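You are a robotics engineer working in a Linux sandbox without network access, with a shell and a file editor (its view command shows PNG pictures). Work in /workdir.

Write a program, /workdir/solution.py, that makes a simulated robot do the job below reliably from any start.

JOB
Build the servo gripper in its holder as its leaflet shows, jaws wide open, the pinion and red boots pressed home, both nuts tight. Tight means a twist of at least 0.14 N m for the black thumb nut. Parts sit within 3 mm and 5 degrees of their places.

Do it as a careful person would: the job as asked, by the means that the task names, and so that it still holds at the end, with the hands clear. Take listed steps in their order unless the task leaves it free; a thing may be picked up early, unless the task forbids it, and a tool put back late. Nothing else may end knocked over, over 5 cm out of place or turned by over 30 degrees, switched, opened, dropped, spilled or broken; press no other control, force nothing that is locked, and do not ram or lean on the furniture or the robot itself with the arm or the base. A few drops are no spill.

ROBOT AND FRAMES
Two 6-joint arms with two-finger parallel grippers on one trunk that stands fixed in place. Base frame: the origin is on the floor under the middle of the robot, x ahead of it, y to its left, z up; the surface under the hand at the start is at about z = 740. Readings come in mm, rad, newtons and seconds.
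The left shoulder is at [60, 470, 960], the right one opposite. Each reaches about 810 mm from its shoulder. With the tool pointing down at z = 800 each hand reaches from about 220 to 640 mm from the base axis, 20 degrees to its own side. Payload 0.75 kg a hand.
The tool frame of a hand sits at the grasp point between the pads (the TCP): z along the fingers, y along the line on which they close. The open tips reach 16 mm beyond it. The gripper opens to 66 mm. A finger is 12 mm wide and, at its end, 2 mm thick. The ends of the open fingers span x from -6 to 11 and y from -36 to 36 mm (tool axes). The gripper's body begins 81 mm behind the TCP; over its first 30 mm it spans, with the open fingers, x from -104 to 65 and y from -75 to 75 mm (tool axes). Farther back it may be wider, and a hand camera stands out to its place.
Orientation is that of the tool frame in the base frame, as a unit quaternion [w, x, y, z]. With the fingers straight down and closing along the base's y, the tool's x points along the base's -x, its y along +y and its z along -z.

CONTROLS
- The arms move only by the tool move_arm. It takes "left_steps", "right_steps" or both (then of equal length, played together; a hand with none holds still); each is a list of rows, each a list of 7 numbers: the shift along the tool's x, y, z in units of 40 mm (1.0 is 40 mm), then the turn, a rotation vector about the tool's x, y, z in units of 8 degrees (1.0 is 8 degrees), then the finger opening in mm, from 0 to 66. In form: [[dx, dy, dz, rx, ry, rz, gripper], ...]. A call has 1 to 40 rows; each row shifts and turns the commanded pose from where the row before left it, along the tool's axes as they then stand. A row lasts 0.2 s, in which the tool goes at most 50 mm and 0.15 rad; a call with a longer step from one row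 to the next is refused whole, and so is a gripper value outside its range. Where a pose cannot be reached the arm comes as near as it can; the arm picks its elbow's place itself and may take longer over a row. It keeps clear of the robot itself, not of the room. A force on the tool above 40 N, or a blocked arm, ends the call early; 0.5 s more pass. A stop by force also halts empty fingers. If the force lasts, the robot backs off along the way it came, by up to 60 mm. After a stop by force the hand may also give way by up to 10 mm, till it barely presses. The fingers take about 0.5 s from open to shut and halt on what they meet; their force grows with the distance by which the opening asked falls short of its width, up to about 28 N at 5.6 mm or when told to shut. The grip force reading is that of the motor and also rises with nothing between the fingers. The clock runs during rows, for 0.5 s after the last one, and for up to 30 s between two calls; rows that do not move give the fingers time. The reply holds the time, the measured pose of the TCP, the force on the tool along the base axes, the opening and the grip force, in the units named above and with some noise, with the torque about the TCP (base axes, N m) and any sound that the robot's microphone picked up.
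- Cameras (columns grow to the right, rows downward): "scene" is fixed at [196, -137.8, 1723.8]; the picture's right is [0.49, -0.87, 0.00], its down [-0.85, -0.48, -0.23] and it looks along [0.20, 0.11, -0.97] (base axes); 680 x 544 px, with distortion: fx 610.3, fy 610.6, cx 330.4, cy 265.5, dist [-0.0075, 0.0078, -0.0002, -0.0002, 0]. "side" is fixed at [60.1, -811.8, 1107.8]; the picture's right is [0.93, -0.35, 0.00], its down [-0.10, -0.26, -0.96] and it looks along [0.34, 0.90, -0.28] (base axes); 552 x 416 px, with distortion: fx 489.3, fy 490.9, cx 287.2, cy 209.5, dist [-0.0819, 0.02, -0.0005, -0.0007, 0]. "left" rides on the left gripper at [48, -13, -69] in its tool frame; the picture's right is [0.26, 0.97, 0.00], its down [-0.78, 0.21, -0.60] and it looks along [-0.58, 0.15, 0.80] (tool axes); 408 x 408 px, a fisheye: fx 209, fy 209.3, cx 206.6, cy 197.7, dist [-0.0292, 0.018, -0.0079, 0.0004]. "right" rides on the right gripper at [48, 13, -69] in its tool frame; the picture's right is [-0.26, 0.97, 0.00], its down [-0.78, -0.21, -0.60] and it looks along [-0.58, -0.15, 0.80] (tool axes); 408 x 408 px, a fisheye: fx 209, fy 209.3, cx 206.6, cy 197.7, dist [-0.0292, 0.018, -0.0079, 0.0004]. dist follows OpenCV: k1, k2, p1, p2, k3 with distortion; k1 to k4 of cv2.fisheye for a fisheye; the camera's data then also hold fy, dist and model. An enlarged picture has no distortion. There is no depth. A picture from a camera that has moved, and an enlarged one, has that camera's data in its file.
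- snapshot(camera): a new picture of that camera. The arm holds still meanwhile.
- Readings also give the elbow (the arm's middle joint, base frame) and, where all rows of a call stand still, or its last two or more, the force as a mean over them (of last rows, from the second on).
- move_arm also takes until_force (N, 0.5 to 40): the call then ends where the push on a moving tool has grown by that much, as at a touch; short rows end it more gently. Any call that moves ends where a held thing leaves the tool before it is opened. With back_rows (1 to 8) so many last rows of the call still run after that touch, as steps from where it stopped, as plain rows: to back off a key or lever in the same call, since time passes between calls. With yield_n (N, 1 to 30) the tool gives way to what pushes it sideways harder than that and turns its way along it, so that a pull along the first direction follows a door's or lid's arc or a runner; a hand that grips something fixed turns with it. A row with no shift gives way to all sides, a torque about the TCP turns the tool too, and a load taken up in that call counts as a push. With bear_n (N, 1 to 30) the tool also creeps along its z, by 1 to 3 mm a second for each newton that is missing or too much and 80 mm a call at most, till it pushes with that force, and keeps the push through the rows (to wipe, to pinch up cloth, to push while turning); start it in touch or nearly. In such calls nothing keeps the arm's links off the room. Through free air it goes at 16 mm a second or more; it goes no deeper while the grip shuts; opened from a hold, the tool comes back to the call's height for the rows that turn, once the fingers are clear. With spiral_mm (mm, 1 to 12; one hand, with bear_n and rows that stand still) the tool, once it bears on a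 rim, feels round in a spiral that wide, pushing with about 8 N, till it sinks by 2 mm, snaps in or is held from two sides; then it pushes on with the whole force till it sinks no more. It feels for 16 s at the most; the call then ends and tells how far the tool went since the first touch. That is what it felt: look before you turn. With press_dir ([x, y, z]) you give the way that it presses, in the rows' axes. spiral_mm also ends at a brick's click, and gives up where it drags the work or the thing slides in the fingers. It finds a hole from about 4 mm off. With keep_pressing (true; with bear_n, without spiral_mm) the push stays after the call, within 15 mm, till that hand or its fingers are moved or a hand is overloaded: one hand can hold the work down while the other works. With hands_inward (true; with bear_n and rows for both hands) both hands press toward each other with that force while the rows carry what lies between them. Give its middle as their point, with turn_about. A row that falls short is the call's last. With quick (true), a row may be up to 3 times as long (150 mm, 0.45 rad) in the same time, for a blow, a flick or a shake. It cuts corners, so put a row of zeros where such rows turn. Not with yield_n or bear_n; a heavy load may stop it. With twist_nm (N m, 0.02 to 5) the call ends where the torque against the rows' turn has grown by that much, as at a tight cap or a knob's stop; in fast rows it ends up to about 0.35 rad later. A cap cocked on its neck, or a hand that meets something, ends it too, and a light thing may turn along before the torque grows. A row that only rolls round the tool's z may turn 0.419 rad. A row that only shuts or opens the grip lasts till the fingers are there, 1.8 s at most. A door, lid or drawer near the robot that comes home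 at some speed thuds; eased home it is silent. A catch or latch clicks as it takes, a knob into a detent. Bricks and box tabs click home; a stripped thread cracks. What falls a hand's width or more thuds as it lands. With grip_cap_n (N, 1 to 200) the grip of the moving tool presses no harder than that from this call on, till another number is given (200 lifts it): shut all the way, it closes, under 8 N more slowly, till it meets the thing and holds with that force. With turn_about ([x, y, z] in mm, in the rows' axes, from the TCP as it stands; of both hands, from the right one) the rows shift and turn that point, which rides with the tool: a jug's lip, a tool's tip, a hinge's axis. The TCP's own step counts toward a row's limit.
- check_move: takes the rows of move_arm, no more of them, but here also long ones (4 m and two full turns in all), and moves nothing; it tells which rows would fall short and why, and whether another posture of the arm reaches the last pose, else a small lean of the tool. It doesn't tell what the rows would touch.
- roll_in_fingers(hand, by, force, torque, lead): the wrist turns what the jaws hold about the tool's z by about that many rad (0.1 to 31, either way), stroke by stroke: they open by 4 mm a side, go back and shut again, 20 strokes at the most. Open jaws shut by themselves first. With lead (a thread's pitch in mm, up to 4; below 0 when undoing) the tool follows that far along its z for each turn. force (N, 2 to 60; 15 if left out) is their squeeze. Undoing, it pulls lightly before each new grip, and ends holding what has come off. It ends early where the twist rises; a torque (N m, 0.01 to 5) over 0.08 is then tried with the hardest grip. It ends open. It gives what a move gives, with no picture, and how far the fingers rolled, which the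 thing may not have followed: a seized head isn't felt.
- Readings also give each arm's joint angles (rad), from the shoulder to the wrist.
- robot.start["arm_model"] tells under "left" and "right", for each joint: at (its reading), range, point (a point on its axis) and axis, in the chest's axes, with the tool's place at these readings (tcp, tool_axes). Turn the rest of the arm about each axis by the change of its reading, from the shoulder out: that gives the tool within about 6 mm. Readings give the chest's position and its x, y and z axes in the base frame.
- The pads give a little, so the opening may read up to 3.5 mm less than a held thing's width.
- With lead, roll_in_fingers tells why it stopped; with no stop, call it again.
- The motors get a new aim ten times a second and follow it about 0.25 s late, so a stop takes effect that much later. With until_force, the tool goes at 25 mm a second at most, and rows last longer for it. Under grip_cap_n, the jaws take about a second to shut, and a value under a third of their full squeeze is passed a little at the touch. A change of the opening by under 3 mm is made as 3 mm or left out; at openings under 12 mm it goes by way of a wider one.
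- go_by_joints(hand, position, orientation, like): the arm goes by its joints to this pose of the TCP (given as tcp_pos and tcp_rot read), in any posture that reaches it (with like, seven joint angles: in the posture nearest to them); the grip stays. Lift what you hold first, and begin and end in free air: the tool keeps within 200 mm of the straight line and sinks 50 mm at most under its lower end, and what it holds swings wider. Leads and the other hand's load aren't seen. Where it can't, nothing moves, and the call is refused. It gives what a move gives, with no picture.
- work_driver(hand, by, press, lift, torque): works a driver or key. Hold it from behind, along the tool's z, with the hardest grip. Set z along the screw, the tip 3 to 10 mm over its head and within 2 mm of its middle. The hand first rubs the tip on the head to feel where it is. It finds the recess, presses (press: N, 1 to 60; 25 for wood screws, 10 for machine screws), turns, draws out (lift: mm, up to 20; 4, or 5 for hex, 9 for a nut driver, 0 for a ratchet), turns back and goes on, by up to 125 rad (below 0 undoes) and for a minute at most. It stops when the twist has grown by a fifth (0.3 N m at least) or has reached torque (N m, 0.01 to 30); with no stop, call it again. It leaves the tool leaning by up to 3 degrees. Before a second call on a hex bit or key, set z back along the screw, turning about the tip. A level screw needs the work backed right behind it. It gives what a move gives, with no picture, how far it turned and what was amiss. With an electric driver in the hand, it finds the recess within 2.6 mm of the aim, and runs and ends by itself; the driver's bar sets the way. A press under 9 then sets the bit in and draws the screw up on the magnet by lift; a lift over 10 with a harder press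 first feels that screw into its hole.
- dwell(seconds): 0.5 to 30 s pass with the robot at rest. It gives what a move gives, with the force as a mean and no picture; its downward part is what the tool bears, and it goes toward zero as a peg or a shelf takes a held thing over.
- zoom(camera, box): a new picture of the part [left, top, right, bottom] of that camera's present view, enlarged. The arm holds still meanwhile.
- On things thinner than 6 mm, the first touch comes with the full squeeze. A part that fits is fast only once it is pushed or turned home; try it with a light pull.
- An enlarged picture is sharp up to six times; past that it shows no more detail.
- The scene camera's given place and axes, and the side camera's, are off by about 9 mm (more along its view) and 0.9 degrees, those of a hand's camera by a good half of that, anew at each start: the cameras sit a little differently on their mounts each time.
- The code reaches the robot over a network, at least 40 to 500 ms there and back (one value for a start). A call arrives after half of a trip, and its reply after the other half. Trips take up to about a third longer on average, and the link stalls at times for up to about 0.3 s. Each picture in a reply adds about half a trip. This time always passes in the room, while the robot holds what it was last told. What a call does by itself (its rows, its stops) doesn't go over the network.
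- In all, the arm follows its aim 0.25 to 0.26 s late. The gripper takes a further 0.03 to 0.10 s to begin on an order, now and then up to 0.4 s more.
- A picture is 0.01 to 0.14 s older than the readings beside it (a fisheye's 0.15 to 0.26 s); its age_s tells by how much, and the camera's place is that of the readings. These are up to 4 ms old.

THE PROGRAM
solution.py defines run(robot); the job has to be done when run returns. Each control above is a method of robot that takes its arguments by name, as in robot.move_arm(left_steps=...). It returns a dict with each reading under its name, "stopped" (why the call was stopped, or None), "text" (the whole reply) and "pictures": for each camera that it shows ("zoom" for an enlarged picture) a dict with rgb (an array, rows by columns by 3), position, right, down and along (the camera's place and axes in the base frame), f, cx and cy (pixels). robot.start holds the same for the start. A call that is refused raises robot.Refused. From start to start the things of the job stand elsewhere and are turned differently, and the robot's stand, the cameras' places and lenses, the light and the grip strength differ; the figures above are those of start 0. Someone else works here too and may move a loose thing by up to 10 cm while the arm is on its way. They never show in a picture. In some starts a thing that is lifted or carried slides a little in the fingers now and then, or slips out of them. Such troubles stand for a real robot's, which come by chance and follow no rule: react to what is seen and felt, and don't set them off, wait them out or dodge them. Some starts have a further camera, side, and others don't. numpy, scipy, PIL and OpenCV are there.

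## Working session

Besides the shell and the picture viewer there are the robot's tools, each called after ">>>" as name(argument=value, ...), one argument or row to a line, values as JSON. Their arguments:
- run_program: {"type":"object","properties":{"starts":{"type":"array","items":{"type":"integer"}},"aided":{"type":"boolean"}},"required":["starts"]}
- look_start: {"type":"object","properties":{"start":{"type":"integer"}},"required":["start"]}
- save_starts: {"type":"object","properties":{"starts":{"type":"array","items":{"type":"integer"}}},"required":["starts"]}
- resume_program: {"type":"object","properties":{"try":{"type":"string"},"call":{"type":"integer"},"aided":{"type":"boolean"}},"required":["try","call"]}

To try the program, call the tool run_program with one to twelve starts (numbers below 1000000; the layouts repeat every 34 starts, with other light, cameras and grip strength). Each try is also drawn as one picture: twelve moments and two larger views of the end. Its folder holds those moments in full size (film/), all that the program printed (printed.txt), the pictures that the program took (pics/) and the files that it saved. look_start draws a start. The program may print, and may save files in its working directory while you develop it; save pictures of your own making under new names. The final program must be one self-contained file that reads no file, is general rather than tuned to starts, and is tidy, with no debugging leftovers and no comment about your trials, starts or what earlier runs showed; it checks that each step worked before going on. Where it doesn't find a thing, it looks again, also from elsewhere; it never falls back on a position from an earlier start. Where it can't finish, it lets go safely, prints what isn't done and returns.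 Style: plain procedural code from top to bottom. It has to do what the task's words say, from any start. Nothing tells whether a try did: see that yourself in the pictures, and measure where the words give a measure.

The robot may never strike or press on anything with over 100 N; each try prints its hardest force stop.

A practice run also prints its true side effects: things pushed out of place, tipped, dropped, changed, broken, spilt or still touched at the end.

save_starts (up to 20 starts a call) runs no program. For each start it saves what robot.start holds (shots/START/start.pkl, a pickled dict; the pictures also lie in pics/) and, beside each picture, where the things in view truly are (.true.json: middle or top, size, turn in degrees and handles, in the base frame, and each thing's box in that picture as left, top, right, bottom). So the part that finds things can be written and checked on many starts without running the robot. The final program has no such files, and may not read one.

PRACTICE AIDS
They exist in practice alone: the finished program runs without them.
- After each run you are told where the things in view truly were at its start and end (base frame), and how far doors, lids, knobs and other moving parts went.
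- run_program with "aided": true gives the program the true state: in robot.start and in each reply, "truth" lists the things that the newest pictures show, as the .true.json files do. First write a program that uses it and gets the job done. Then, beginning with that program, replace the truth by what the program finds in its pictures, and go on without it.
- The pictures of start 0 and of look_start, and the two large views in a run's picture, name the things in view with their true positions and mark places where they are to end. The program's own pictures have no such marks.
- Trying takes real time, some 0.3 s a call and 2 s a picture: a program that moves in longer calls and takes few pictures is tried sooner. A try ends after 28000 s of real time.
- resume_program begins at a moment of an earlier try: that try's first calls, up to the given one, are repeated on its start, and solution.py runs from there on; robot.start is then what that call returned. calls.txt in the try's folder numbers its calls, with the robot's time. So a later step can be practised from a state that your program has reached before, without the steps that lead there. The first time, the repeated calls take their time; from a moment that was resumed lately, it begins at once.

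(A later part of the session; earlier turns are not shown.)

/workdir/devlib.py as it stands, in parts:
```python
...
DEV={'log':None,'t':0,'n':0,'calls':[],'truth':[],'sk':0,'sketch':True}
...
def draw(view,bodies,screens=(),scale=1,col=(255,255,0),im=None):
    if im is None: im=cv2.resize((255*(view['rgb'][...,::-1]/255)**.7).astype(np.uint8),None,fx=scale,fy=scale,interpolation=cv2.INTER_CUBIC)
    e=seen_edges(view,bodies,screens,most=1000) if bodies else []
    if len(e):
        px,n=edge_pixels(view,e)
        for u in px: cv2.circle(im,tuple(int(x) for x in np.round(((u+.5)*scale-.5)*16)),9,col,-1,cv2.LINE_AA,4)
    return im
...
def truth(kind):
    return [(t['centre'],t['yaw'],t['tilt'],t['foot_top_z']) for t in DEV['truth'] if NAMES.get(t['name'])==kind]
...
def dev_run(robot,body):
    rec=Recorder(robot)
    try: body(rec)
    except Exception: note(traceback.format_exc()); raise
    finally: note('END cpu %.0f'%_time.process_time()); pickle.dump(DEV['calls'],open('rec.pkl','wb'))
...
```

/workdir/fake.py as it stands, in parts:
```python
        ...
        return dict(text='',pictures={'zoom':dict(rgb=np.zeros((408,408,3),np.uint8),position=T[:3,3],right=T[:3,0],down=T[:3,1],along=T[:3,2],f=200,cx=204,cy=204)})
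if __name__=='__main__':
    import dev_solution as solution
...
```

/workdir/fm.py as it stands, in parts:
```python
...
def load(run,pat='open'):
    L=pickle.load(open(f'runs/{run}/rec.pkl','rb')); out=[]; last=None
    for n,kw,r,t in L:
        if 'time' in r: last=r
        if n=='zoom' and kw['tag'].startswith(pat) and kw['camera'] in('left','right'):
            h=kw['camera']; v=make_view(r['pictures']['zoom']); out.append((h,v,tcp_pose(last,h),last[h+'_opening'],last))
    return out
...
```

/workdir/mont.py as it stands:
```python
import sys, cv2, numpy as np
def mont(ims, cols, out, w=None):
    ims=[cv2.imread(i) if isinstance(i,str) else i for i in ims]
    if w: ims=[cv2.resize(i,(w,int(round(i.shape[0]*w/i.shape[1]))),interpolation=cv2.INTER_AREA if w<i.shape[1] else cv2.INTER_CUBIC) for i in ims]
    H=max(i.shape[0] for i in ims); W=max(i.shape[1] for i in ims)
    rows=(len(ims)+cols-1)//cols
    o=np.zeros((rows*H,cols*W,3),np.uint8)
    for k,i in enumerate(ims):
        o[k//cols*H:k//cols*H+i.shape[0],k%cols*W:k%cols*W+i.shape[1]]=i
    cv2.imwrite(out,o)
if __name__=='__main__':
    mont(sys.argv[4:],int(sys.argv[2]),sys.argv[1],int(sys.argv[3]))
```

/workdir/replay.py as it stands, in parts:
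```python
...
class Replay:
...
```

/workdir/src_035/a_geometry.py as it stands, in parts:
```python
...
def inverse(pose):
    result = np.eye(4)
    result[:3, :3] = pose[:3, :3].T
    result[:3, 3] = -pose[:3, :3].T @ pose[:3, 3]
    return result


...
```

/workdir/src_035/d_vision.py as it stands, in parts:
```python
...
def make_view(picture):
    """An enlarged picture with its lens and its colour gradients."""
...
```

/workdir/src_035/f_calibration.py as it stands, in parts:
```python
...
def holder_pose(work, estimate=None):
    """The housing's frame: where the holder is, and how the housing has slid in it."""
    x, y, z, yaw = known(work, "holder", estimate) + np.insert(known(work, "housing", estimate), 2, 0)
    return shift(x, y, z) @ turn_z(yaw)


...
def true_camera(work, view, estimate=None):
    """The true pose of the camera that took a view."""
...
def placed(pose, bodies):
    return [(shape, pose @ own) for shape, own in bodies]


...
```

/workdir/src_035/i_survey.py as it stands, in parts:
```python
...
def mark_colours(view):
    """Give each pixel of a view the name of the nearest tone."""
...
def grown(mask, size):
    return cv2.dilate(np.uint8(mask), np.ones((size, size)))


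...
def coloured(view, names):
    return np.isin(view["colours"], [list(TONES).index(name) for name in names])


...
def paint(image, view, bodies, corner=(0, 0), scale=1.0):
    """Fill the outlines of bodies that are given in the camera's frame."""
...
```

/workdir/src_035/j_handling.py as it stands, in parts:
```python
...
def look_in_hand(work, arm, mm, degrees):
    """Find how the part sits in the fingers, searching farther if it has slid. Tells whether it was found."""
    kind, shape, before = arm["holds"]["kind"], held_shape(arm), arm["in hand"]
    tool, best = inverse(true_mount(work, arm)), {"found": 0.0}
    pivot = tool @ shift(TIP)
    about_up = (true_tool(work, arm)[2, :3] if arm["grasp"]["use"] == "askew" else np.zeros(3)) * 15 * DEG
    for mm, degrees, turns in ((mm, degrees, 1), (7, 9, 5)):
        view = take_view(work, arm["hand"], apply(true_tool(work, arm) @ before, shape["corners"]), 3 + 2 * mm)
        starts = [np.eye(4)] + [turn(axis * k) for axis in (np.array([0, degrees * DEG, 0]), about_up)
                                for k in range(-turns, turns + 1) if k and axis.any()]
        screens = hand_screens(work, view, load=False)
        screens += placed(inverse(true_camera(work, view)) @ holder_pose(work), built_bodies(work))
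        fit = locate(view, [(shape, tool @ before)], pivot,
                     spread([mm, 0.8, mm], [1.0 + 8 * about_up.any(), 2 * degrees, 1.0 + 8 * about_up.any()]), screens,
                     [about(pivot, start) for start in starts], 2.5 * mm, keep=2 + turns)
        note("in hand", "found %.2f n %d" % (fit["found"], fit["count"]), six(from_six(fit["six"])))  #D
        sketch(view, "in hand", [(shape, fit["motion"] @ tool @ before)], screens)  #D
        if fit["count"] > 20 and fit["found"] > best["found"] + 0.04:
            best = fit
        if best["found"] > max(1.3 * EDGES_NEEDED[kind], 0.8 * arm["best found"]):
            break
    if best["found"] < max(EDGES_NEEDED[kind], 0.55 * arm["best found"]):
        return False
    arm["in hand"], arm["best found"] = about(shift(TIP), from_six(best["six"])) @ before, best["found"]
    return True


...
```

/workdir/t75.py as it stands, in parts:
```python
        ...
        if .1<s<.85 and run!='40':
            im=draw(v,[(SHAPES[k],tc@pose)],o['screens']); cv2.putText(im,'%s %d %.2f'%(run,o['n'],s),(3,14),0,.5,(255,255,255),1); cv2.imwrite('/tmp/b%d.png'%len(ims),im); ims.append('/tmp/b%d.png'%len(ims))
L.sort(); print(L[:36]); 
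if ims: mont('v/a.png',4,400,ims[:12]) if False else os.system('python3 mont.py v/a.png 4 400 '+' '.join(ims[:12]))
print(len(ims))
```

```bash
cd /workdir && cat > t78.py <<'E'
import glob,re
for f in sorted(glob.glob('runs/03[1-5]_*/log.txt')+glob.glob('runs/029_*/log.txt')):
    L=open(f).read().split('\n'); kind='?'; prev=None
    for l in L:
        m=re.match(r'(\d+) \d+ plan (\w+)',l)
        if m: kind=m.group(2)
        m=re.match(r'(\d+) \d+ in hand found ([\d.]+) n (\d+) \[(.*)\]',l)
        if m:
            n=int(m.group(1)); fo=float(m.group(2)); six=[float(x) for x in m.group(4).split()]
            if prev and prev[0]==n-1 and (max(map(abs,six[3:]))>8 or max(map(abs,six[:3]))>4): print(f[5:-8],kind,n,prev[1],prev[2],'->',fo,m.group(3),six,'TAKEN' if fo>prev[1]+.04 else '')
            prev=(n,fo,m.group(3))
E
python3 t78.py; sed -n 55,82p src/i_survey.py; sed -n 104,116p src/i_survey.py; grep -n "^COLOURS" -A3 src/*.py;  grep -n "^EDGES_NEEDED" -A2 src/*.py; cat replay.py | head -40
```

```text
029_start19 rack 327 0.55 209 -> 0.54 184 [-2.7, -0.0, 5.9, 0.1, 28.0, 0.1] 
029_start6 boot 992 0.36 127 -> 0.54 78 [-4.8, 0.2, 2.0, 0.0, 45.2, 0.1] TAKEN
029_start7 rack 73 0.11 178 -> 0.22 125 [3.6, 1.5, -2.3, 22.8, -8.8, -24.2] TAKEN
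029_start7 rack 81 0.1 177 -> 0.57 187 [2.7, 0.2, 2.9, 21.2, 3.9, -18.5] TAKEN
031_start1 boot 776 0.27 173 -> 0.39 152 [-4.1, 1.1, 4.3, 13.2, -0.7, 21.3] TAKEN
031_start16 pinion 371 0.42 78 -> 0.51 53 [-0.5, 0.0, 1.3, -0.4, -8.1, 0.4] TAKEN
031_start16 nut 705 0.14 95 -> 0.31 101 [-11.4, -0.1, -9.6, 0.9, 6.0, -0.9] TAKEN
031_start16 nut 712 0.17 101 -> 0.34 70 [11.5, -0.2, 3.9, 0.8, 29.7, -1.0] TAKEN
031_start16 nut 746 0.3 74 -> 0.36 79 [0.1, -0.0, 0.6, 0.4, -21.7, 0.2] TAKEN
031_start16 nut 770 0.29 79 -> 0.4 74 [0.1, 0.1, 0.3, 0.2, 15.0, 0.2] TAKEN
031_start16 nut 775 0.3 74 -> 0.4 79 [0.1, -0.1, -0.1, 0.2, -13.4, 0.1] TAKEN
031_start17 nut 561 0.2 90 -> 0.29 96 [1.1, -0.2, -4.4, -1.0, -7.9, 0.5] TAKEN
031_start17 nut 601 0.25 89 -> 0.34 82 [-2.1, -0.1, 0.3, 0.0, -9.5, -0.0] TAKEN
031_start17 nut 605 0.2 82 -> 0.32 89 [2.3, -0.0, -1.2, -0.3, 10.1, 0.0] TAKEN
031_start17 nut 651 0.26 79 -> 0.35 79 [-3.3, -0.5, 0.4, -0.6, -23.7, -0.2] TAKEN
031_start17 nut 655 0.28 78 -> 0.37 78 [0.3, -0.0, 1.7, -0.2, 10.0, -0.1] TAKEN
031_start17 nut 659 0.26 78 -> 0.35 83 [0.2, 0.8, 0.6, -0.6, 36.5, -0.4] TAKEN
031_start17 nut 667 0.22 85 -> 0.34 78 [1.4, -0.4, -1.5, -0.5, -21.1, 0.1] TAKEN
031_start17 nut 672 0.26 79 -> 0.38 78 [-1.7, -0.3, -1.9, -0.7, -27.5, -0.2] TAKEN
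031_start17 nut 689 0.28 78 -> 0.38 82 [4.4, -0.3, -1.7, 0.4, 41.0, 0.4] TAKEN
031_start17 nut 694 0.3 82 -> 0.42 75 [-2.2, -0.4, -2.6, -0.4, -25.2, -0.0] TAKEN
031_start17 nut 706 0.26 75 -> 0.38 82 [3.3, 0.2, 1.1, 0.5, 25.7, 0.2] TAKEN
031_start17 nut 720 0.26 82 -> 0.36 79 [-4.4, 0.4, -0.7, 0.1, -36.1, 0.0] TAKEN
031_start19 boot 1280 0.32 107 -> 0.68 100 [1.8, 1.9, -0.6, -1.0, 9.9, -0.5] TAKEN
031_start3 pinion 258 0.42 76 -> 0.47 37 [6.2, 4.1, 18.5, 0.1, -35.4, 0.4] TAKEN
031_start3 pinion 262 0.05 40 -> 0.31 53 [-11.3, -3.6, -20.3, 1.3, 14.5, -1.6] TAKEN
031_start3 pinion 358 0.35 64 -> 0.54 89 [0.6, 0.4, -0.7, 0.5, 9.1, 0.9] TAKEN
031_start9 rack 413 0.37 181 -> 0.42 190 [-1.1, 0.1, 4.2, 0.2, 0.5, -0.5] TAKEN
034_start35 boot 894 0.29 171 -> 0.4 121 [-2.3, -1.0, 2.7, -30.8, 0.0, -49.0] TAKEN
034_start35 boot 941 0.25 122 -> 0.71 72 [3.0, 0.4, 3.4, 0.7, 39.1, -0.3] TAKEN
034_start40 boot 75 0.03 155 -> 0.56 110 [-3.0, -2.9, 2.4, 34.1, -6.5, -45.6] TAKEN
034_start40 boot 991 0.23 120 -> 0.72 115 [3.3, -0.1, -3.0, 0.1, 15.7, -0.2] TAKEN
034_start46 cover 1084 0.59 127 -> 0.84 130 [0.3, 0.0, -0.2, -0.3, 12.3, -0.3] TAKEN
034_start46 cover 1098 0.48 123 -> 0.81 134 [0.4, 0.1, -0.7, -0.2, 19.1, -0.5] TAKEN
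034_start46 cover 1198 0.26 207 -> 0.71 207 [-0.1, 0.0, -0.1, -1.1, -11.0, -0.0] TAKEN
034_start46 cover 1211 0.29 212 -> 0.74 208 [-0.3, -0.0, 0.4, -0.1, -14.5, -0.2] TAKEN
034_start46 cover 1446 0.48 129 -> 0.85 128 [0.6, -0.0, -0.2, 0.2, 10.1, -0.1] TAKEN
034_start46 cover 1457 0.47 135 -> 0.8 147 [0.7, 0.0, -0.3, -0.0, 11.6, -0.0] TAKEN
034_start46 cover 1526 0.36 209 -> 0.68 211 [-0.5, -0.1, -0.9, -0.6, -8.2, 1.1] TAKEN
034_start46 cover 1931 0.33 184 -> 0.76 221 [0.4, 0.1, -1.3, -1.3, -13.9, -1.5] TAKEN
034_start46 cover 1953 0.32 218 -> 0.44 230 [2.8, -0.0, 4.2, -0.4, -16.9, 0.1] TAKEN
034_start46 cover 2235 0.23 213 -> 0.66 214 [-0.7, -0.0, -1.1, -0.4, -11.1, 0.9] TAKEN
034_start46 cover 2257 0.22 219 -> 0.69 214 [-0.9, 0.1, -1.4, -0.9, -17.6, 0.2] TAKEN
034_start46 cover 2279 0.25 222 -> 0.73 210 [-0.6, -0.0, -1.2, 0.0, -16.8, -0.2] TAKEN
034_start46 cover 2349 0.22 212 -> 0.48 205 [-2.2, 0.0, -2.7, 1.4, -18.9, 0.8] TAKEN
034_start46 cover 2371 0.27 214 -> 0.78 186 [1.0, -0.1, 0.9, 0.2, -18.1, -0.2] TAKEN
034_start46 cover 2433 0.14 185 -> 0.38 214 [-4.4, -0.2, 0.7, 0.5, -12.4, -0.5] TAKEN
034_start46 cover 2455 0.21 210 -> 0.53 214 [2.0, 0.2, -2.1, 0.4, -13.3, 0.2] TAKEN
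034_start48 boot 718 0.18 152 -> 0.39 144 [-0.8, -0.4, -0.1, -14.7, 0.5, -25.7] TAKEN
035_start40 boot 93 0.26 148 -> 0.37 145 [-3.2, -0.3, 4.2, 6.1, -1.3, 3.5] TAKEN
035_start69 boot 965 0.26 123 -> 0.51 120 [-4.7, -1.9, -0.4, 0.7, 1.1, -0.7] TAKEN
035_start71 boot 825 0.51 102 -> 0.67 81 [3.0, -1.7, 8.8, 1.6, 44.8, -0.0] TAKEN
035_start71 boot 830 0.41 77 -> 0.62 69 [-5.3, 1.6, -2.7, -1.0, 7.9, 0.1] TAKEN
035_start77 boot 747 0.45 130 -> 0.67 70 [-12.9, -0.8, -6.6, -0.8, 22.0, -1.0] TAKEN
035_start77 boot 754 0.43 84 -> 0.71 75 [14.2, 0.9, 12.0, 0.7, 10.2, -0.2] TAKEN
035_start82 boot 760 0.42 96 -> 0.53 104 [3.5, -1.7, -1.8, -1.1, 17.5, -0.3] TAKEN
    for angles in CALIBRATION_VIEWS:
        pose = viewing_pose(work, arm, apply(holder_pose(work), [0, 0, 35]), *angles)
        if pose is None:
            continue
        travel(work, arm, pose, WIDE_OPEN)
        fingers = fingers or look_at_fingers(work, arm)
        fit = look_at_housing(work, arm["hand"])
        surprises += [fit["surprise"]] if fit["good"] else []
    note("calibrated", arm["hand"], len(surprises), known(work, arm["hand"] + " base"), known(work, "holder"), known(work, arm["hand"] + " joints") / DEG, six(from_six(known(work, arm["hand"]))))  #D
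    if not fingers or len(surprises) < 4:
        return False
    arm["looseness"] = np.clip(arm["looseness"] * np.sqrt(np.mean(surprises[1:]) / 3), 0.7, 5)
    note("looseness", arm["looseness"])  #D
    return True


def mark_colours(view):
    """Give each pixel of a view the name of the nearest tone."""
    rgb = view["rgb"] + 4
    green = (rgb[..., 1] > 1.08 * rgb[..., 0]) & (rgb[..., 1] > 1.04 * rgb[..., 2]) & (rgb[..., 1] > 60)
    mat = np.median(rgb[green], axis=0) if green.mean() > 0.02 else rgb.mean() * np.array([0.93, 1.12, 0.96])
    logs = np.log(rgb / mat)
    tones = np.dstack([logs[..., 0] - logs[..., 1], logs[..., 2] - logs[..., 1], logs.mean(axis=2)])
    distances = [np.sum(((tones - tone) * [1, 1, 0.35]) ** 2, axis=2) for tone in TONES.values()]
    view["colours"] = np.argmin(distances, axis=0)
    return view


    return camera[:3, 3] + ray * (height - camera[2, 3]) / ray[2]


def paint(image, view, bodies, corner=(0, 0), scale=1.0):
    """Fill the outlines of bodies that are given in the camera's frame."""
    for shape, pose in bodies:
        for corners in shape["pieces"]:
            pixels = np.clip((project(view, apply(pose, corners)) - corner) * scale, -3000, 3000)
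            cv2.fillConvexPoly(image, cv2.convexHull(np.round(pixels * 16).astype(np.int32)), 1, shift=4)
    return image


def covered_by(work, view, bodies, grow=0):
src/i_survey.py:11:COLOURS = {"holder": ["white", "grey", "dark", "black"], "servo": ["black", "dark"], "plate": ["blue"],
src/i_survey.py-12-           "pinion": ["orange"], "rack": ["white", "grey"], "cover": ["yellow", "tape"], "nut": ["black", "dark"],
src/i_survey.py-13-           "boot": ["red"]}
src/i_survey.py-14-
src/i_survey.py:20:EDGES_NEEDED = {kind: 0.33 for kind in SHAPES} | {"nut": 0.22}
src/i_survey.py-21-
src/i_survey.py-22-# Views of the holder that show up an arm's offsets: lean, swing and roll of the tool in degrees, and distance.
# feeds a recorded try's replies and pictures back to the code, to work on the estimator offline
from base import *
import base,json
from PIL import Image
class Replay:
    class Refused(Exception): pass
    def __init__(s,run):
        s.calls=pickle.load(open(f'/workdir/runs/{run}/rec.pkl','rb')); s.dir=f'/workdir/runs/{run}/pics'
        s.zooms=sorted(glob.glob(s.dir+'/*_zoom.png'),key=lambda f:int(f.split('/')[-1].split('_')[0])); s.i=0; s.z=0
        s.start=s.calls[0][2]
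        for k,p in s.start['pictures'].items(): p['rgb']=np.array(Image.open(f'{s.dir}/000_{k}.png').convert('RGB'))
    def __getattr__(s,name):
        def call(**kw):
            s.i+=1; n,k,r=s.calls[s.i]
            assert n==name,(s.i,n,name)
            if n=='zoom': r['pictures']['zoom']['rgb']=np.array(Image.open(s.zooms[s.z]).convert('RGB')); s.z+=1
            return r
        return call
```

```bash
cd /workdir && cat base.py | head -20; df -h /tmp /workdir | tail -2; ls /tmp/rp | head -30; cat > t79.py <<'E'
# replays a run and dumps every in-hand view with its fit
from replay import *
import base
run=sys.argv[1]; os.makedirs('/tmp/rh/'+run,exist_ok=True); os.chdir('/tmp/rh/'+run)
OUT=[]; S={}
mv=base.make_view
base.make_view=lambda p: dict(mv(p),raw=p['rgb'])
base.sketch=lambda *a,**k: None
lo=base.locate
def loc(view,bodies,pivot,doubt,screens=(),starts=None,radius=0.,keep=3):
    fit=lo(view,bodies,pivot,doubt,screens,starts,radius,keep)
    if S.get('on'):
        work,arm=S['on']
        OUT.append(dict(n=DEV['n'],kind=arm['holds']['kind'],use=arm['grasp']['use'],pic={'rgb':np.uint8(view['raw']),'f':view['f'],'cx':view['centre'][0],'cy':view['centre'][1]},
          args=(bodies,pivot,doubt,list(screens),starts,radius,keep),fit=fit,eye=true_camera(work,view),best=arm['best found'],truth=truth(arm['holds']['kind']),
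          others=[(p['kind'],p['state'],p['pose'] if p['state']=='loose' else holder_pose(work)@p['seat'] if p['state']=='built' else None) for p in work['parts'] if p is not arm['holds']]))
    return fit
base.locate=loc
lh=base.look_in_hand
def look_hand(work,arm,mm,deg):
    S['on']=(work,arm)
    try: return lh(work,arm,mm,deg)
    finally: S['on']=None
base.look_in_hand=look_hand
try: dev_run(Replay(run),base.run)
except Exception as e: print('ended',repr(e)[:200])
pickle.dump(OUT,open('/tmp/rh/%s.pkl'%run,'wb')); print(run,len(OUT),DEV['n'])
E
```

```text
import os
os.environ.setdefault('OMP_NUM_THREADS','1'); os.environ.setdefault('OPENBLAS_NUM_THREADS','1')
import pickle,sys,glob,re
import numpy as np
for f in sorted(glob.glob('/workdir/src/*.py'))+['/workdir/devlib.py']: exec(compile(open(f).read(),f,'exec'))
from mont import mont
DEV['sketch']=False
class Still:
    def __init__(s,n): s.start=pickle.load(open(f'/workdir/shots/{n}/start.pkl','rb'))
def all_truth(n):
    import json
    T=[]
    for f in glob.glob(f'/workdir/shots/{n}/pics/*.true.json'):
        j=json.load(open(f)); T+=j if isinstance(j,list) else j['things']
    return T
/dev/vda        252G   18G   64G  22% /
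/dev/vda        252G   18G   64G  22% /
034_start34
034_start34.pkl
034_start35
034_start35.pkl
034_start36
034_start36.pkl
034_start37
034_start37.pkl
034_start40
034_start40.pkl
034_start42
034_start42.pkl
034_start43
034_start43.pkl
034_start44
034_start44.pkl
034_start46
034_start46.pkl
034_start48
034_start48.pkl
034_start50
034_start50.pkl
034_start51
034_start51.pkl
dbg
log.txt
rec.pkl
state_131.pkl
state_132.pkl
state_162.pkl
```

```bash
cd /workdir && sed -i "s#sorted(glob.glob('/workdir/src/\*.py'))#sorted(glob.glob('/workdir/'+os.environ.get('SRC','src')+'/*.py'))#" base.py && (for s in 71 77 82 69 40 35 46 48 74 80 84 87; do echo "src_035 035_start$s"; done; echo "src_029 029_start6"; for s in 3 16 17 19; do echo "src_031 031_start$s"; done) | xargs -P2 -L1 sh -c 'SRC=$0 python3 t79.py $1 2>&1 | tail -2' > /tmp/t79.log 2>&1; cat /tmp/t79.log
```

```text
Still running in the background as job /tmp/bash_jobs.1000/ef3726311272 (pid 13529).
```

```bash
cat /tmp/t79.log; ps aux | grep t79 | head -5
```

```text
The gripper is built.
035_start71 65 960
The gripper is built.
035_start77 54 906
The gripper is built.
035_start82 48 853
The gripper is built.
035_start69 52 1049
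The gripper is built.
035_start40 49 991
The gripper is built.
035_start35 50 988
The gripper is built.
035_start48 45 845
The gripper is built.
035_start46 48 925
The gripper is built.
035_start80 46 882
The gripper is built.
035_start74 48 970
The gripper is built.
035_start84 46 909
The gripper is built.
035_start87 50 1474
ended AssertionError((73, 'move_arm', 'zoom'))
031_start3 1 72
ended AssertionError((76, 'move_arm', 'zoom'))
031_start16 1 75
ended AssertionError((117, 'move_arm', 'zoom'))
031_start17 5 116
The gripper is built.
029_start6 53 1074
agent    13533  0.0  0.0   3528  2388 ?        S    17:52   0:00 xargs -P2 -L1 sh -c SRC=$0 python3 t79.py $1 2>&1 | tail -2
agent    13765  0.0  0.1   5260  4212 ?        S    18:10   0:00 sh -c SRC=$0 python3 t79.py $1 2>&1 | tail -2 src_031 031_start19
agent    13823  0.0  0.0   4320  2672 ?        S    18:12   0:00 grep t79
```

```bash
cd /workdir && cat > t80.py <<'E'
from base import *
def overlap(o,motion,v):
    bodies,pivot,doubt,screens,*_=o['args']; z=lambda: np.zeros(v['rgb'].shape[:2],np.uint8); tc=inverse(o['eye'])
    own=paint(z(),v,placed(motion,bodies))>0
    fingers=[s for s in screens if not any(s[0]['edges'].shape==SHAPES[k]['edges'].shape and np.allclose(s[0]['edges'],SHAPES[k]['edges']) for k in SHAPES if k!='finger')]
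    hid=grown(paint(z(),v,fingers),7)>0
    same=grown(paint(z(),v,[(SHAPES[k],tc@p) for k,s,p in o['others'] if p is not None and set(COLOURS[k])&set(COLOURS[o['kind']])]),11)>0
    col=coloured(v,COLOURS[o['kind']])
    both=(own&col&~hid).sum(); miss=(own&~col&~hid).sum(); spill=(col&~own&~hid&~same).sum()
    return both/max(both+miss+spill,1),miss/max(both+miss,1),spill/max(both+spill,1),own,hid,same,col
if __name__=='__main__':
  R={}
  for f in sorted(glob.glob('/tmp/rh/*.pkl')):
    for o in pickle.load(open(f,'rb')):
        v=mark_colours(make_view(o['pic'])); r=overlap(o,o['fit']['motion'],v)
        R.setdefault(o['kind'],[]).append((round(r[0],2),round(r[1],2),round(r[2],2),f[8:-4].replace('start',''),o['n'],round(o['fit']['found'],2)))
  for k,L in R.items():
    L.sort(); a=np.array([l[0] for l in L]); print(k,len(L),np.percentile(a,[5,25,50,75]).round(2))
    for l in L[:26 if k=='boot' else 4]: print('   ',*l)
E
python3 t80.py
```

```text
boot 193 [0.75 0.92 0.98 0.98]
    0.19 0.63 0.71 035_77 747 0.67
    0.23 0.62 0.62 035_77 753 0.43
    0.46 0.18 0.49 035_71 825 0.67
    0.49 0.11 0.48 029_6 995 0.53
    0.5 0.11 0.47 029_6 998 0.52
    0.51 0.11 0.46 029_6 992 0.54
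    0.6 0.27 0.24 035_71 829 0.41
    0.68 0.02 0.31 035_71 830 0.62
    0.7 0.25 0.08 035_69 964 0.26
    0.74 0.01 0.25 035_77 754 0.71
    0.76 0.02 0.23 035_71 839 0.57
    0.76 0.13 0.14 035_82 763 0.47
    0.78 0.13 0.12 035_82 760 0.53
    0.78 0.14 0.11 035_82 769 0.47
    0.78 0.18 0.05 029_6 79 0.57
    0.79 0.01 0.2 035_71 845 0.63
    0.79 0.17 0.05 035_74 77 0.57
    0.8 0.12 0.1 035_82 766 0.49
    0.8 0.19 0.02 035_74 74 0.44
    0.81 0.18 0.0 029_6 76 0.43
    0.83 0.13 0.05 031_19 1360 0.52
    0.83 0.13 0.05 031_19 1364 0.51
    0.85 0.06 0.1 035_40 93 0.37
    0.87 0.13 0.0 035_69 965 0.51
    0.88 0.12 0.0 031_19 1357 0.58
    0.88 0.12 0.0 035_40 92 0.26
servo 70 [0.38 0.48 0.66 0.83]
    0.35 0.04 0.65 035_40 148 0.78
    0.37 0.04 0.62 035_40 131 0.79
    0.37 0.05 0.62 029_6 106 0.64
    0.38 0.04 0.61 031_17 87 0.7
plate 60 [0.95 0.96 0.96 0.97]
    0.9 0.04 0.06 035_71 113 0.44
    0.92 0.06 0.03 035_71 116 0.6
    0.95 0.01 0.04 031_19 146 0.52
    0.95 0.02 0.03 031_19 170 0.51
pinion 60 [0.54 0.6  0.67 0.75]
    0.47 0.53 0.0 035_77 220 0.52
    0.5 0.5 0.01 035_77 201 0.44
    0.53 0.47 0.01 035_77 198 0.46
    0.54 0.46 0.0 035_71 214 0.49
rack 129 [0.08 0.28 0.59 0.75]
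    0.0 1.0 0.98 035_82 223 0.65
    0.0 1.0 0.98 035_82 240 0.67
    0.07 0.92 0.4 029_6 247 0.67
    0.07 0.93 0.21 029_6 269 0.67
cover 67 [0.89 0.94 0.94 0.96]
    0.86 0.04 0.11 035_69 366 0.74
    0.87 0.04 0.1 035_35 357 0.75
    0.88 0.05 0.08 035_84 348 0.85
    0.89 0.05 0.06 035_77 362 0.84
nut 131 [0.18 0.69 0.88 0.96]
    0.14 0.86 0.04 035_46 414 0.3
    0.17 0.83 0.03 035_74 429 0.32
    0.18 0.81 0.08 035_40 447 0.32
    0.18 0.82 0.03 035_46 395 0.3
```

```bash
cd /workdir && cat > t81.py <<'E'
from t80 import *
ims=[]
for spec in sys.argv[1:]:
    run,n=spec.split(':'); run=run.replace('_','_start')
    for o in pickle.load(open(f'/tmp/rh/{run}.pkl','rb')):
        if o['n']==int(n):
            v=mark_colours(make_view(o['pic'])); r=overlap(o,o['fit']['motion'],v)
            im=draw(v,placed(o['fit']['motion'],o['args'][0]),o['args'][3]); cv2.putText(im,'%s %.2f f%.2f'%(spec,r[0],o['fit']['found']),(3,14),0,.5,(255,255,255),1)
            f='/tmp/b%d.png'%len(ims); cv2.imwrite(f,im); ims.append(f); print(spec,o['use'],[t[:3] for t in o['truth']])
os.system('python3 mont.py v/a.png 4 400 '+' '.join(ims))
E
python3 t81.py 035_82:759 035_82:760 035_82:763 035_82:769 029_6:79 035_74:77 031_19:1360 035_69:964 035_69:965 035_40:93 035_77:746 035_77:747
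```

```text
035_82:759 move [([485.0, 55.0, 831.0], 90.0, 0), ([526.0, -28.0, 772.0], -10.0, 91)]
035_82:760 move [([485.0, 55.0, 831.0], 90.0, 0), ([526.0, -28.0, 772.0], -10.0, 91)]
035_82:763 move [([485.0, 55.0, 831.0], 90.0, 0), ([299.0, -47.0, 781.0], -34.0, 90)]
035_82:769 move [([485.0, 55.0, 831.0], 90.0, 0), ([329.0, -2.0, 781.0], -63.0, 90)]
029_6:79 askew [([512.0, -130.0, 749.0], -58.0, 90), ([531.0, 151.0, 777.0], 126.0, 90)]
035_74:77 askew [([512.0, -130.0, 749.0], -58.0, 90), ([527.0, 149.0, 777.0], 132.0, 90)]
031_19:1360 build [([585.0, 32.0, 872.0], 90.0, 3), ([586.0, -45.0, 831.0], -90.0, 0)]
035_69:964 move [([602.0, -87.0, 779.0], 59.0, 90), ([486.0, -44.0, 831.0], 90.0, 0)]
035_69:965 move [([602.0, -87.0, 779.0], 59.0, 90), ([486.0, -44.0, 831.0], 90.0, 0)]
035_40:93 askew [([512.0, -130.0, 749.0], -58.0, 90), ([583.0, 13.0, 775.0], 112.0, 90)]
035_77:746 build [([485.0, -88.0, 857.0], 91.0, 1), ([337.0, 51.0, 749.0], 146.0, 90)]
035_77:747 build [([485.0, -88.0, 858.0], 90.0, 1), ([337.0, 51.0, 749.0], 146.0, 90)]
```

View /workdir/v/a.png

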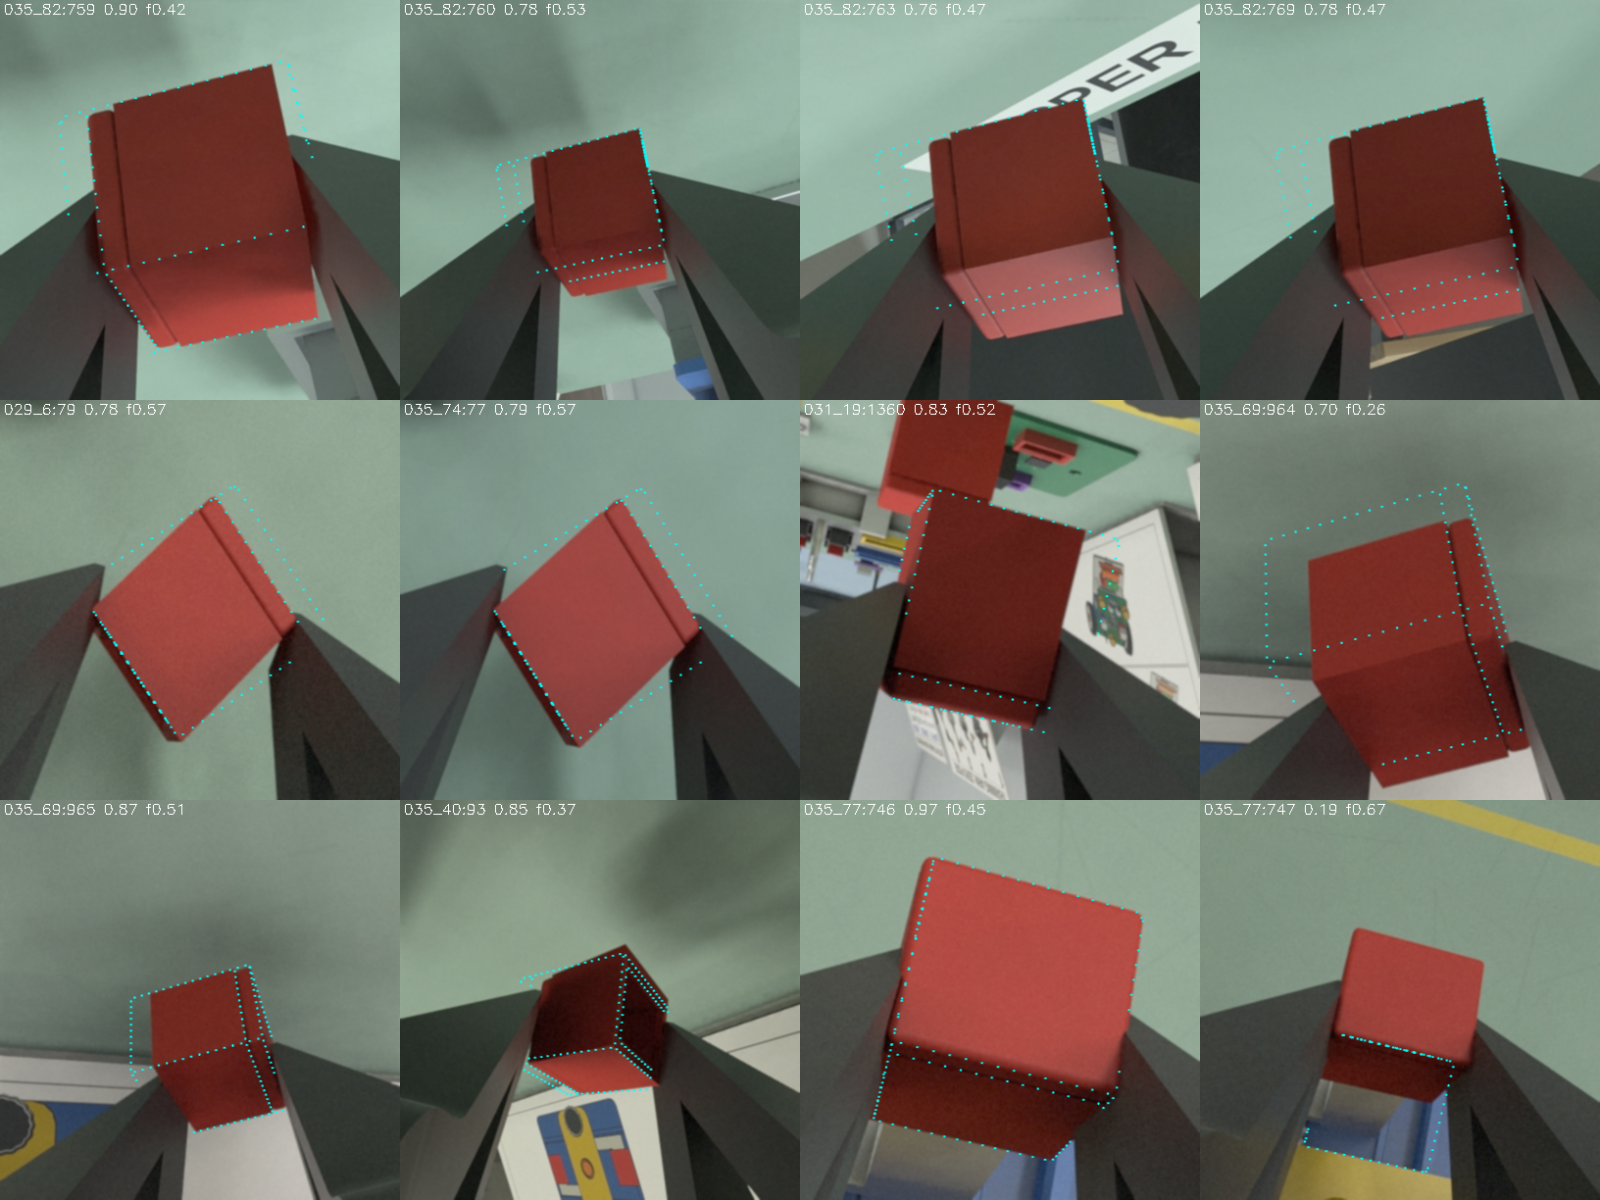

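```bash
cd /workdir && cat > t82.py <<'E'
import glob,pickle,collections
cnt=collections.Counter()
for f in sorted(glob.glob('runs/03[1-5]_*/rec.pkl')+glob.glob('runs/02[6-9]_*/rec.pkl')):
    try: C=pickle.load(open(f,'rb'))
    except Exception: continue
    T=lambda r,n:[(t['centre'][2],*t['foot_top_z']) for t in r.get('truth',[]) if n in t['name'] and t['centre'][2]>790]
    out=[]
    for i,(n,kw,r) in enumerate(C):
        if 'snap' in str(r.get('heard') or '') or 'heard: snap' in r.get('text',''):
            b=T(r,'boot'); 
            if b:
                F=[round(r[h+'_wrist_force'][2]) for h in ('left','right') if h+'_steps' in kw]
                hi=lambda r:max(T(r,'boot'),default=(0,0,0))
                out.append((i,F,hi(C[i-1][2]),hi(r),hi(C[min(i+6,len(C)-1)][2])))
    for o in out:
        cnt[o[-1]]+=1
        if o[-1]!=(831,819,843): print(f[5:-8],o)
print(cnt)
E
python3 t82.py; grep -n "def boot_shape" -A16 src/c_models.py; grep -n "BOOT_SIZE" src/*.py
```

```text
028_start9 (895, [4], (833.0, 821.0, 845.0), (833.0, 820.0, 845.0), (833.0, 821.0, 845.0))
035_start77 (893, [5], (833.0, 820.0, 845.0), (833.0, 820.0, 845.0), (833.0, 820.0, 845.0))
Counter({(831.0, 819.0, 843.0): 87, (833.0, 821.0, 845.0): 1, (833.0, 820.0, 845.0): 1})
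81:def boot_shape(size=BOOT_SIZE):
82-    x, y = size / 2
83-    mouth, seam = outline(rectangle(1.7 - x, x - 1.7, 1.7 - y, y - 1.7), 0), outline(rectangle(-x, x, -y, y), 20.8)
84-    return make_shape([block(-x, x, -y, y, 0, 23.7)], [mouth, seam])
85-
86-
87-def finger_shape(side):
88-    """One finger of the shut gripper, in the tool frame."""
89-    mirror = np.array([1, side, 1])
90-    tip = np.array([[-0.9, 0, 16], [9.3, 0, 16], [9.3, 0.1, 16], [-0.9, 0.1, 16]])
91-    middle = np.array([[-14.4, 3.7, -22], [16.3, 3.7, -22], [16.3, 19.4, -22], [-14.4, 19.4, -22]])
92-    root = [(16.3, -22), (25, -31), (28, -38), (27, -44), (21, -50), (21, -81), (-22, -81), (-22, -45), (-14.4, -22)]
93-    root = np.array([[min(x, most), y, z] for x, z in root for y, most in ((4.5, 19), (15, 28), (24, 28))])
94-    return make_shape([loft(tip * mirror, middle * mirror)], hidden=[{"corners": root * mirror}])
95-
96-
97-SHAPES = {"holder": holder_shape(), "housing": housing_shape(), "servo": servo_shape(), "plate": plate_shape(),
src/c_models.py:8:BOOT_SIZE = np.array([18.5, 22.5])
src/c_models.py:81:def boot_shape(size=BOOT_SIZE):
src/j_handling.py:19:    return boot_shape(np.where(squashed, np.minimum(arm["opening"] + 0.3, BOOT_SIZE), BOOT_SIZE))
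```

```bash
cd /workdir && sed -i 's/        if o\[-1\]!=(831,819,843): print(f\[5:-8\],o)/        print(f[5:-8].replace("start",""),o[0],o[1],o[2][0],o[3][0],end=" | ")/' t82.py && python3 t82.py; awk '$1>=880 && $1<=903' runs/028_start9/log.txt | cut -c1-150
```

```text
028_0 795 [22] 832.0 831.0 | 028_0 933 [16] 832.0 831.0 | 028_1 807 [18] 832.0 831.0 | 028_1 899 [22] 832.0 831.0 | 028_10 827 [15] 833.0 831.0 | 028_10 888 [14] 833.0 831.0 | 028_14 748 [23] 832.0 831.0 | 028_14 974 [17] 832.0 831.0 | 028_9 824 [15] 832.0 831.0 | 028_9 895 [4] 833.0 833.0 | 029_11 777 [15] 833.0 831.0 | 029_11 879 [14] 833.0 831.0 | 029_12 775 [18] 832.0 831.0 | 029_12 865 [18] 832.0 831.0 | 029_13 772 [16] 832.0 831.0 | 029_13 836 [15] 832.0 831.0 | 029_15 797 [15] 833.0 831.0 | 029_15 858 [15] 832.0 831.0 | 029_16 853 [18] 833.0 831.0 | 029_16 912 [13] 833.0 831.0 | 029_18 1175 [21] 832.0 831.0 | 029_18 1268 [20] 832.0 831.0 | 029_19 1744 [15] 832.0 831.0 | 029_19 1834 [14] 833.0 832.0 | 029_4 949 [19] 832.0 831.0 | 029_4 1021 [17] 833.0 831.0 | 029_5 709 [17] 832.0 831.0 | 029_5 772 [19] 832.0 831.0 | 029_6 970 [17] 833.0 831.0 | 029_6 1064 [16] 832.0 832.0 | 029_7 849 [21] 832.0 831.0 | 029_7 907 [15] 833.0 831.0 | 029_8 855 [18] 832.0 831.0 | 029_8 957 [13] 832.0 831.0 | 031_0 649 [12] 833.0 831.0 | 031_0 749 [14] 833.0 832.0 | 031_1 753 [15] 833.0 831.0 | 031_10 684 [13] 833.0 831.0 | 031_10 746 [22] 832.0 833.0 | 031_16 1257 [21] 832.0 831.0 | 031_16 1317 [13] 832.0 832.0 | 031_17 958 [15] 833.0 831.0 | 031_17 1033 [14] 833.0 832.0 | 031_19 1303 [15] 832.0 831.0 | 031_19 1394 [18] 832.0 831.0 | 031_9 1134 [20] 832.0 831.0 | 034_34 776 [12] 833.0 831.0 | 034_34 870 [13] 832.0 831.0 | 034_35 871 [15] 833.0 831.0 | 034_36 758 [20] 832.0 831.0 | 034_36 846 [16] 833.0 831.0 | 034_37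 894 [16] 833.0 831.0 | 034_37 954 [15] 833.0 831.0 | 034_40 1111 [13] 833.0 831.0 | 034_42 801 [16] 833.0 831.0 | 034_42 866 [15] 833.0 831.0 | 034_43 796 [15] 832.0 831.0 | 034_43 862 [14] 832.0 831.0 | 034_44 796 [20] 832.0 831.0 | 034_44 858 [16] 832.0 831.0 | 034_48 696 [20] 832.0 831.0 | 034_50 842 [22] 832.0 831.0 | 034_50 900 [19] 832.0 831.0 | 034_51 877 [16] 832.0 831.0 | 034_51 975 [18] 832.0 831.0 | 035_35 880 [13] 833.0 831.0 | 035_35 977 [19] 832.0 832.0 | 035_40 884 [15] 833.0 831.0 | 035_40 979 [15] 832.0 831.0 | 035_46 778 [15] 833.0 831.0 | 035_46 876 [15] 832.0 831.0 | 035_48 741 [18] 833.0 831.0 | 035_48 833 [14] 833.0 831.0 | 035_69 937 [15] 832.0 831.0 | 035_69 1037 [13] 833.0 831.0 | 035_71 796 [15] 832.0 831.0 | 035_71 948 [14] 833.0 831.0 | 035_74 861 [17] 833.0 831.0 | 035_74 959 [19] 832.0 832.0 | 035_77 829 [21] 832.0 831.0 | 035_77 893 [5] 833.0 833.0 | 035_80 772 [15] 833.0 831.0 | 035_80 870 [17] 832.0 831.0 | 035_82 735 [17] 833.0 831.0 | 035_82 841 [14] 832.0 831.0 | 035_84 829 [16] 833.0 831.0 | 035_84 897 [15] 832.0 831.0 | 035_87 1352 [14] 833.0 831.0 | 035_87 1444 [17] 833.0 831.0 | Counter({(831.0, 819.0, 843.0): 87, (833.0, 821.0, 845.0): 1, (833.0, 820.0, 845.0): 1})
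881 1531 opened [1.2 -0.7 1.8] [2. -0. -0.]
885 1534 refine left found 0.52 n 205 surprise 7.6 [-0.3 0.3 -0. -0.2 0.1 0.7]
886 1534 built boot left found 0.64 n 157 [0.8 0.8 0.7 -0.4 -0. 0.7]
889 1547 TRAVEL SHORT None (array([1.3 , 3.47, 17.6 ]), array([0.02, -0.02, -0. ]))
890 1547 refine right found 0.60 n 116 surprise 1.8 [0. -0.1 -0.1 0. -0. 0.4]
891 1547 built boot right found 0.79 n 92 [1.6 0.2 5.3 2.3 -1.9 0.3]
892 1549 sink 19.286481454111765 [-1.9 -1.4 -1.6] [0.3 -0.4 0.5] [-5. -6. 2.]
893 1551 sink 10.286481454111765 [-0.5 -1. -3.4] [0.7 -0.5 -0.3] [1. 1. 4.]
894 1552 sink 5.286481454111765 [1.2 1.6 1.4] [1.6 -1.4 0.2] [-4. -4. 3.]
895 1553 TEXT heard: snap
895 1553 sink 2.2864814541117653 [0.4 0.6 0.1] [1.5 -1.2 -0.2] [-7. -7. 4.]
896 1554 sink -0.7135185458882347 [-0.4 -0.4 -2.7] [1.2 -1. -0.2] [-10. -9. 6.]
899 1558 pushed 1.9382360381137005 'snap' [([486.0, -95.0, 831.0], 90.0, 0, [819.0, 843.0]), ([485.0, -15.0, 833.0], 91.0, 0, [821.0, 845.0])]
899 1558 STEP boot [([486.0, -95.0, 831.0], 90.0, 0, [819.0, 843.0]), ([485.0, -15.0, 833.0], 91.0, 0, [821.0, 845.0])] [([485.0, -55.0, 778.0], -90.0
899 1558 CHECKPOINT done boot cpu 88
901 1562 refine scene found 0.61 n 470 surprise 0.2 [-0.2 0. 0. -0. -0. 0.3]
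902 1562 built boot scene found 0.67 n 157 [0.7 -0.1 0.2 -0.2 0.1 -0.1]
902 1562 jaw 40.30262189150492 [([491.0, -70.0, 814.0], -90.0, 0, [789.0, 839.0]), ([479.0, -40.0, 814.0], 91.0, 0, [789.0, 839.0])] []
903 1562 refine scene found 0.62 n 475 surprise 0.1 [-0. -0. 0. -0. -0. -0.]
```

```bash
cd /workdir && ls runs/035_start77/dbg | awk -F_ '$1>=878 && $1<=906' | tr '\n' ' '; python3 mont.py v/a.png 4 400 runs/035_start77/dbg/088[38]*built.jpg runs/035_start77/dbg/0897*.jpg runs/035_start77/dbg/0831*.jpg runs/035_start77/dbg/090[246]*built.jpg; python3 - <<'E'
import pickle,numpy as np
from scipy.spatial.transform import Rotation as R
C=pickle.load(open('runs/035_start77/rec.pkl','rb'))
for i in range(888,900):
    r=C[i][2]
    if 'right_tcp_rot' in r:
        q=r['right_tcp_rot']; M=R.from_quat([*q[1:],q[0]]).as_matrix()
        print(i,C[i][0],np.round(r['right_tcp_pos'],1),M[:,2].round(2),M[:,0].round(2),np.round(r['right_joint angles'],2),r['right_opening'],r['right_wrist_force'],r['right_torque'],np.round(r['left_tcp_pos']))
E
```

```text
0881_249_peek_let_go.jpg 0882_250_refine.jpg 0883_251_built.jpg 0887_252_refine.jpg 0888_253_built.jpg 0897_254_peek_pushed.jpg 0901_255_refine.jpg 0902_256_built.jpg 0903_257_refine.jpg 0904_258_built.jpg 0905_259_refine.jpg 0906_260_built.jpg 889 move_arm [481.9 -20.  874.5] [ 0.11  0.31 -0.94] [0.3  0.9  0.33] [0.77 0.84 0.   0.92 0.16 1.09 2.61] 0.0 [-8.0, -7.3, 0.2] [-0.24, 0.13, 0.04] [ 281.  475. 1033.]
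890 move_arm [481.7 -19.6 863.2] [ 0.1   0.3  -0.95] [0.31 0.9  0.32] [0.77 0.86 0.   0.91 0.17 1.09 2.62] 0.0 [-13.9, -14.4, 0.3] [0.19, -0.18, 0.0] [ 281.  475. 1033.]
891 move_arm [480.  -20.4 858.9] [ 0.09  0.29 -0.95] [0.31 0.9  0.31] [0.77 0.86 0.   0.91 0.17 1.1  2.62] 0.0 [-9.4, -8.7, 0.9] [0.05, -0.23, -0.01] [ 281.  475. 1033.]
892 move_arm [480.7 -20.1 859. ] [ 0.09  0.29 -0.95] [0.31 0.9  0.31] [0.77 0.87 0.   0.9  0.17 1.1  2.62] 0.0 [-12.9, -13.0, 1.4] [0.08, 0.08, 0.0] [ 281.  475. 1033.]
893 move_arm [481.7 -19.4 858.8] [ 0.1   0.3  -0.95] [0.31 0.9  0.31] [0.77 0.87 0.   0.9  0.16 1.09 2.62] 0.0 [-9.4, -9.9, 5.3] [0.18, -0.04, -0.04] [ 281.  475. 1033.]
894 move_arm [481.5 -19.3 858.3] [ 0.09  0.3  -0.95] [0.31 0.9  0.31] [0.77 0.87 0.   0.9  0.16 1.1  2.62] 0.0 [-3.9, -3.5, 14.1] [-0.01, 0.06, 0.03] [ 281.  475. 1033.]
895 move_arm [481.6 -19.4 858.3] [ 0.09  0.29 -0.95] [0.31 0.9  0.3 ] [0.77 0.88 0.   0.88 0.16 1.11 2.62] 0.0 [-11.0, -9.1, 17.9] [0.21, -0.24, -0.04] [ 280.  475. 1033.]
896 move_arm [481.4 -19.5 858.3] [ 0.09  0.29 -0.95] [0.31 0.9  0.3 ] [0.77 0.88 0.   0.88 0.16 1.12 2.62] 0.0 [-11.0, -10.0, 22.4] [0.28, -0.23, -0.03] [ 280.  475. 1033.]
898 move_arm [481.6 -19.5 859.9] [ 0.09  0.28 -0.95] [0.31 0.9  0.3 ] [0.77 0.88 0.   0.87 0.16 1.13 2.62] 0.0 [-9.0, -8.2, -2.7] [0.19, -0.15, -0.04] [ 280.  475. 1033.]
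899 move_arm [483.1 -20.  894.1] [ 0.13  0.31 -0.94] [0.3  0.89 0.33] [0.77 0.81 0.   0.89 0.15 1.12 2.62] 0.0 [17.1, 16.0, -1.2] [0.01, 0.02, 0.01] [ 280.  475. 1033.]
```

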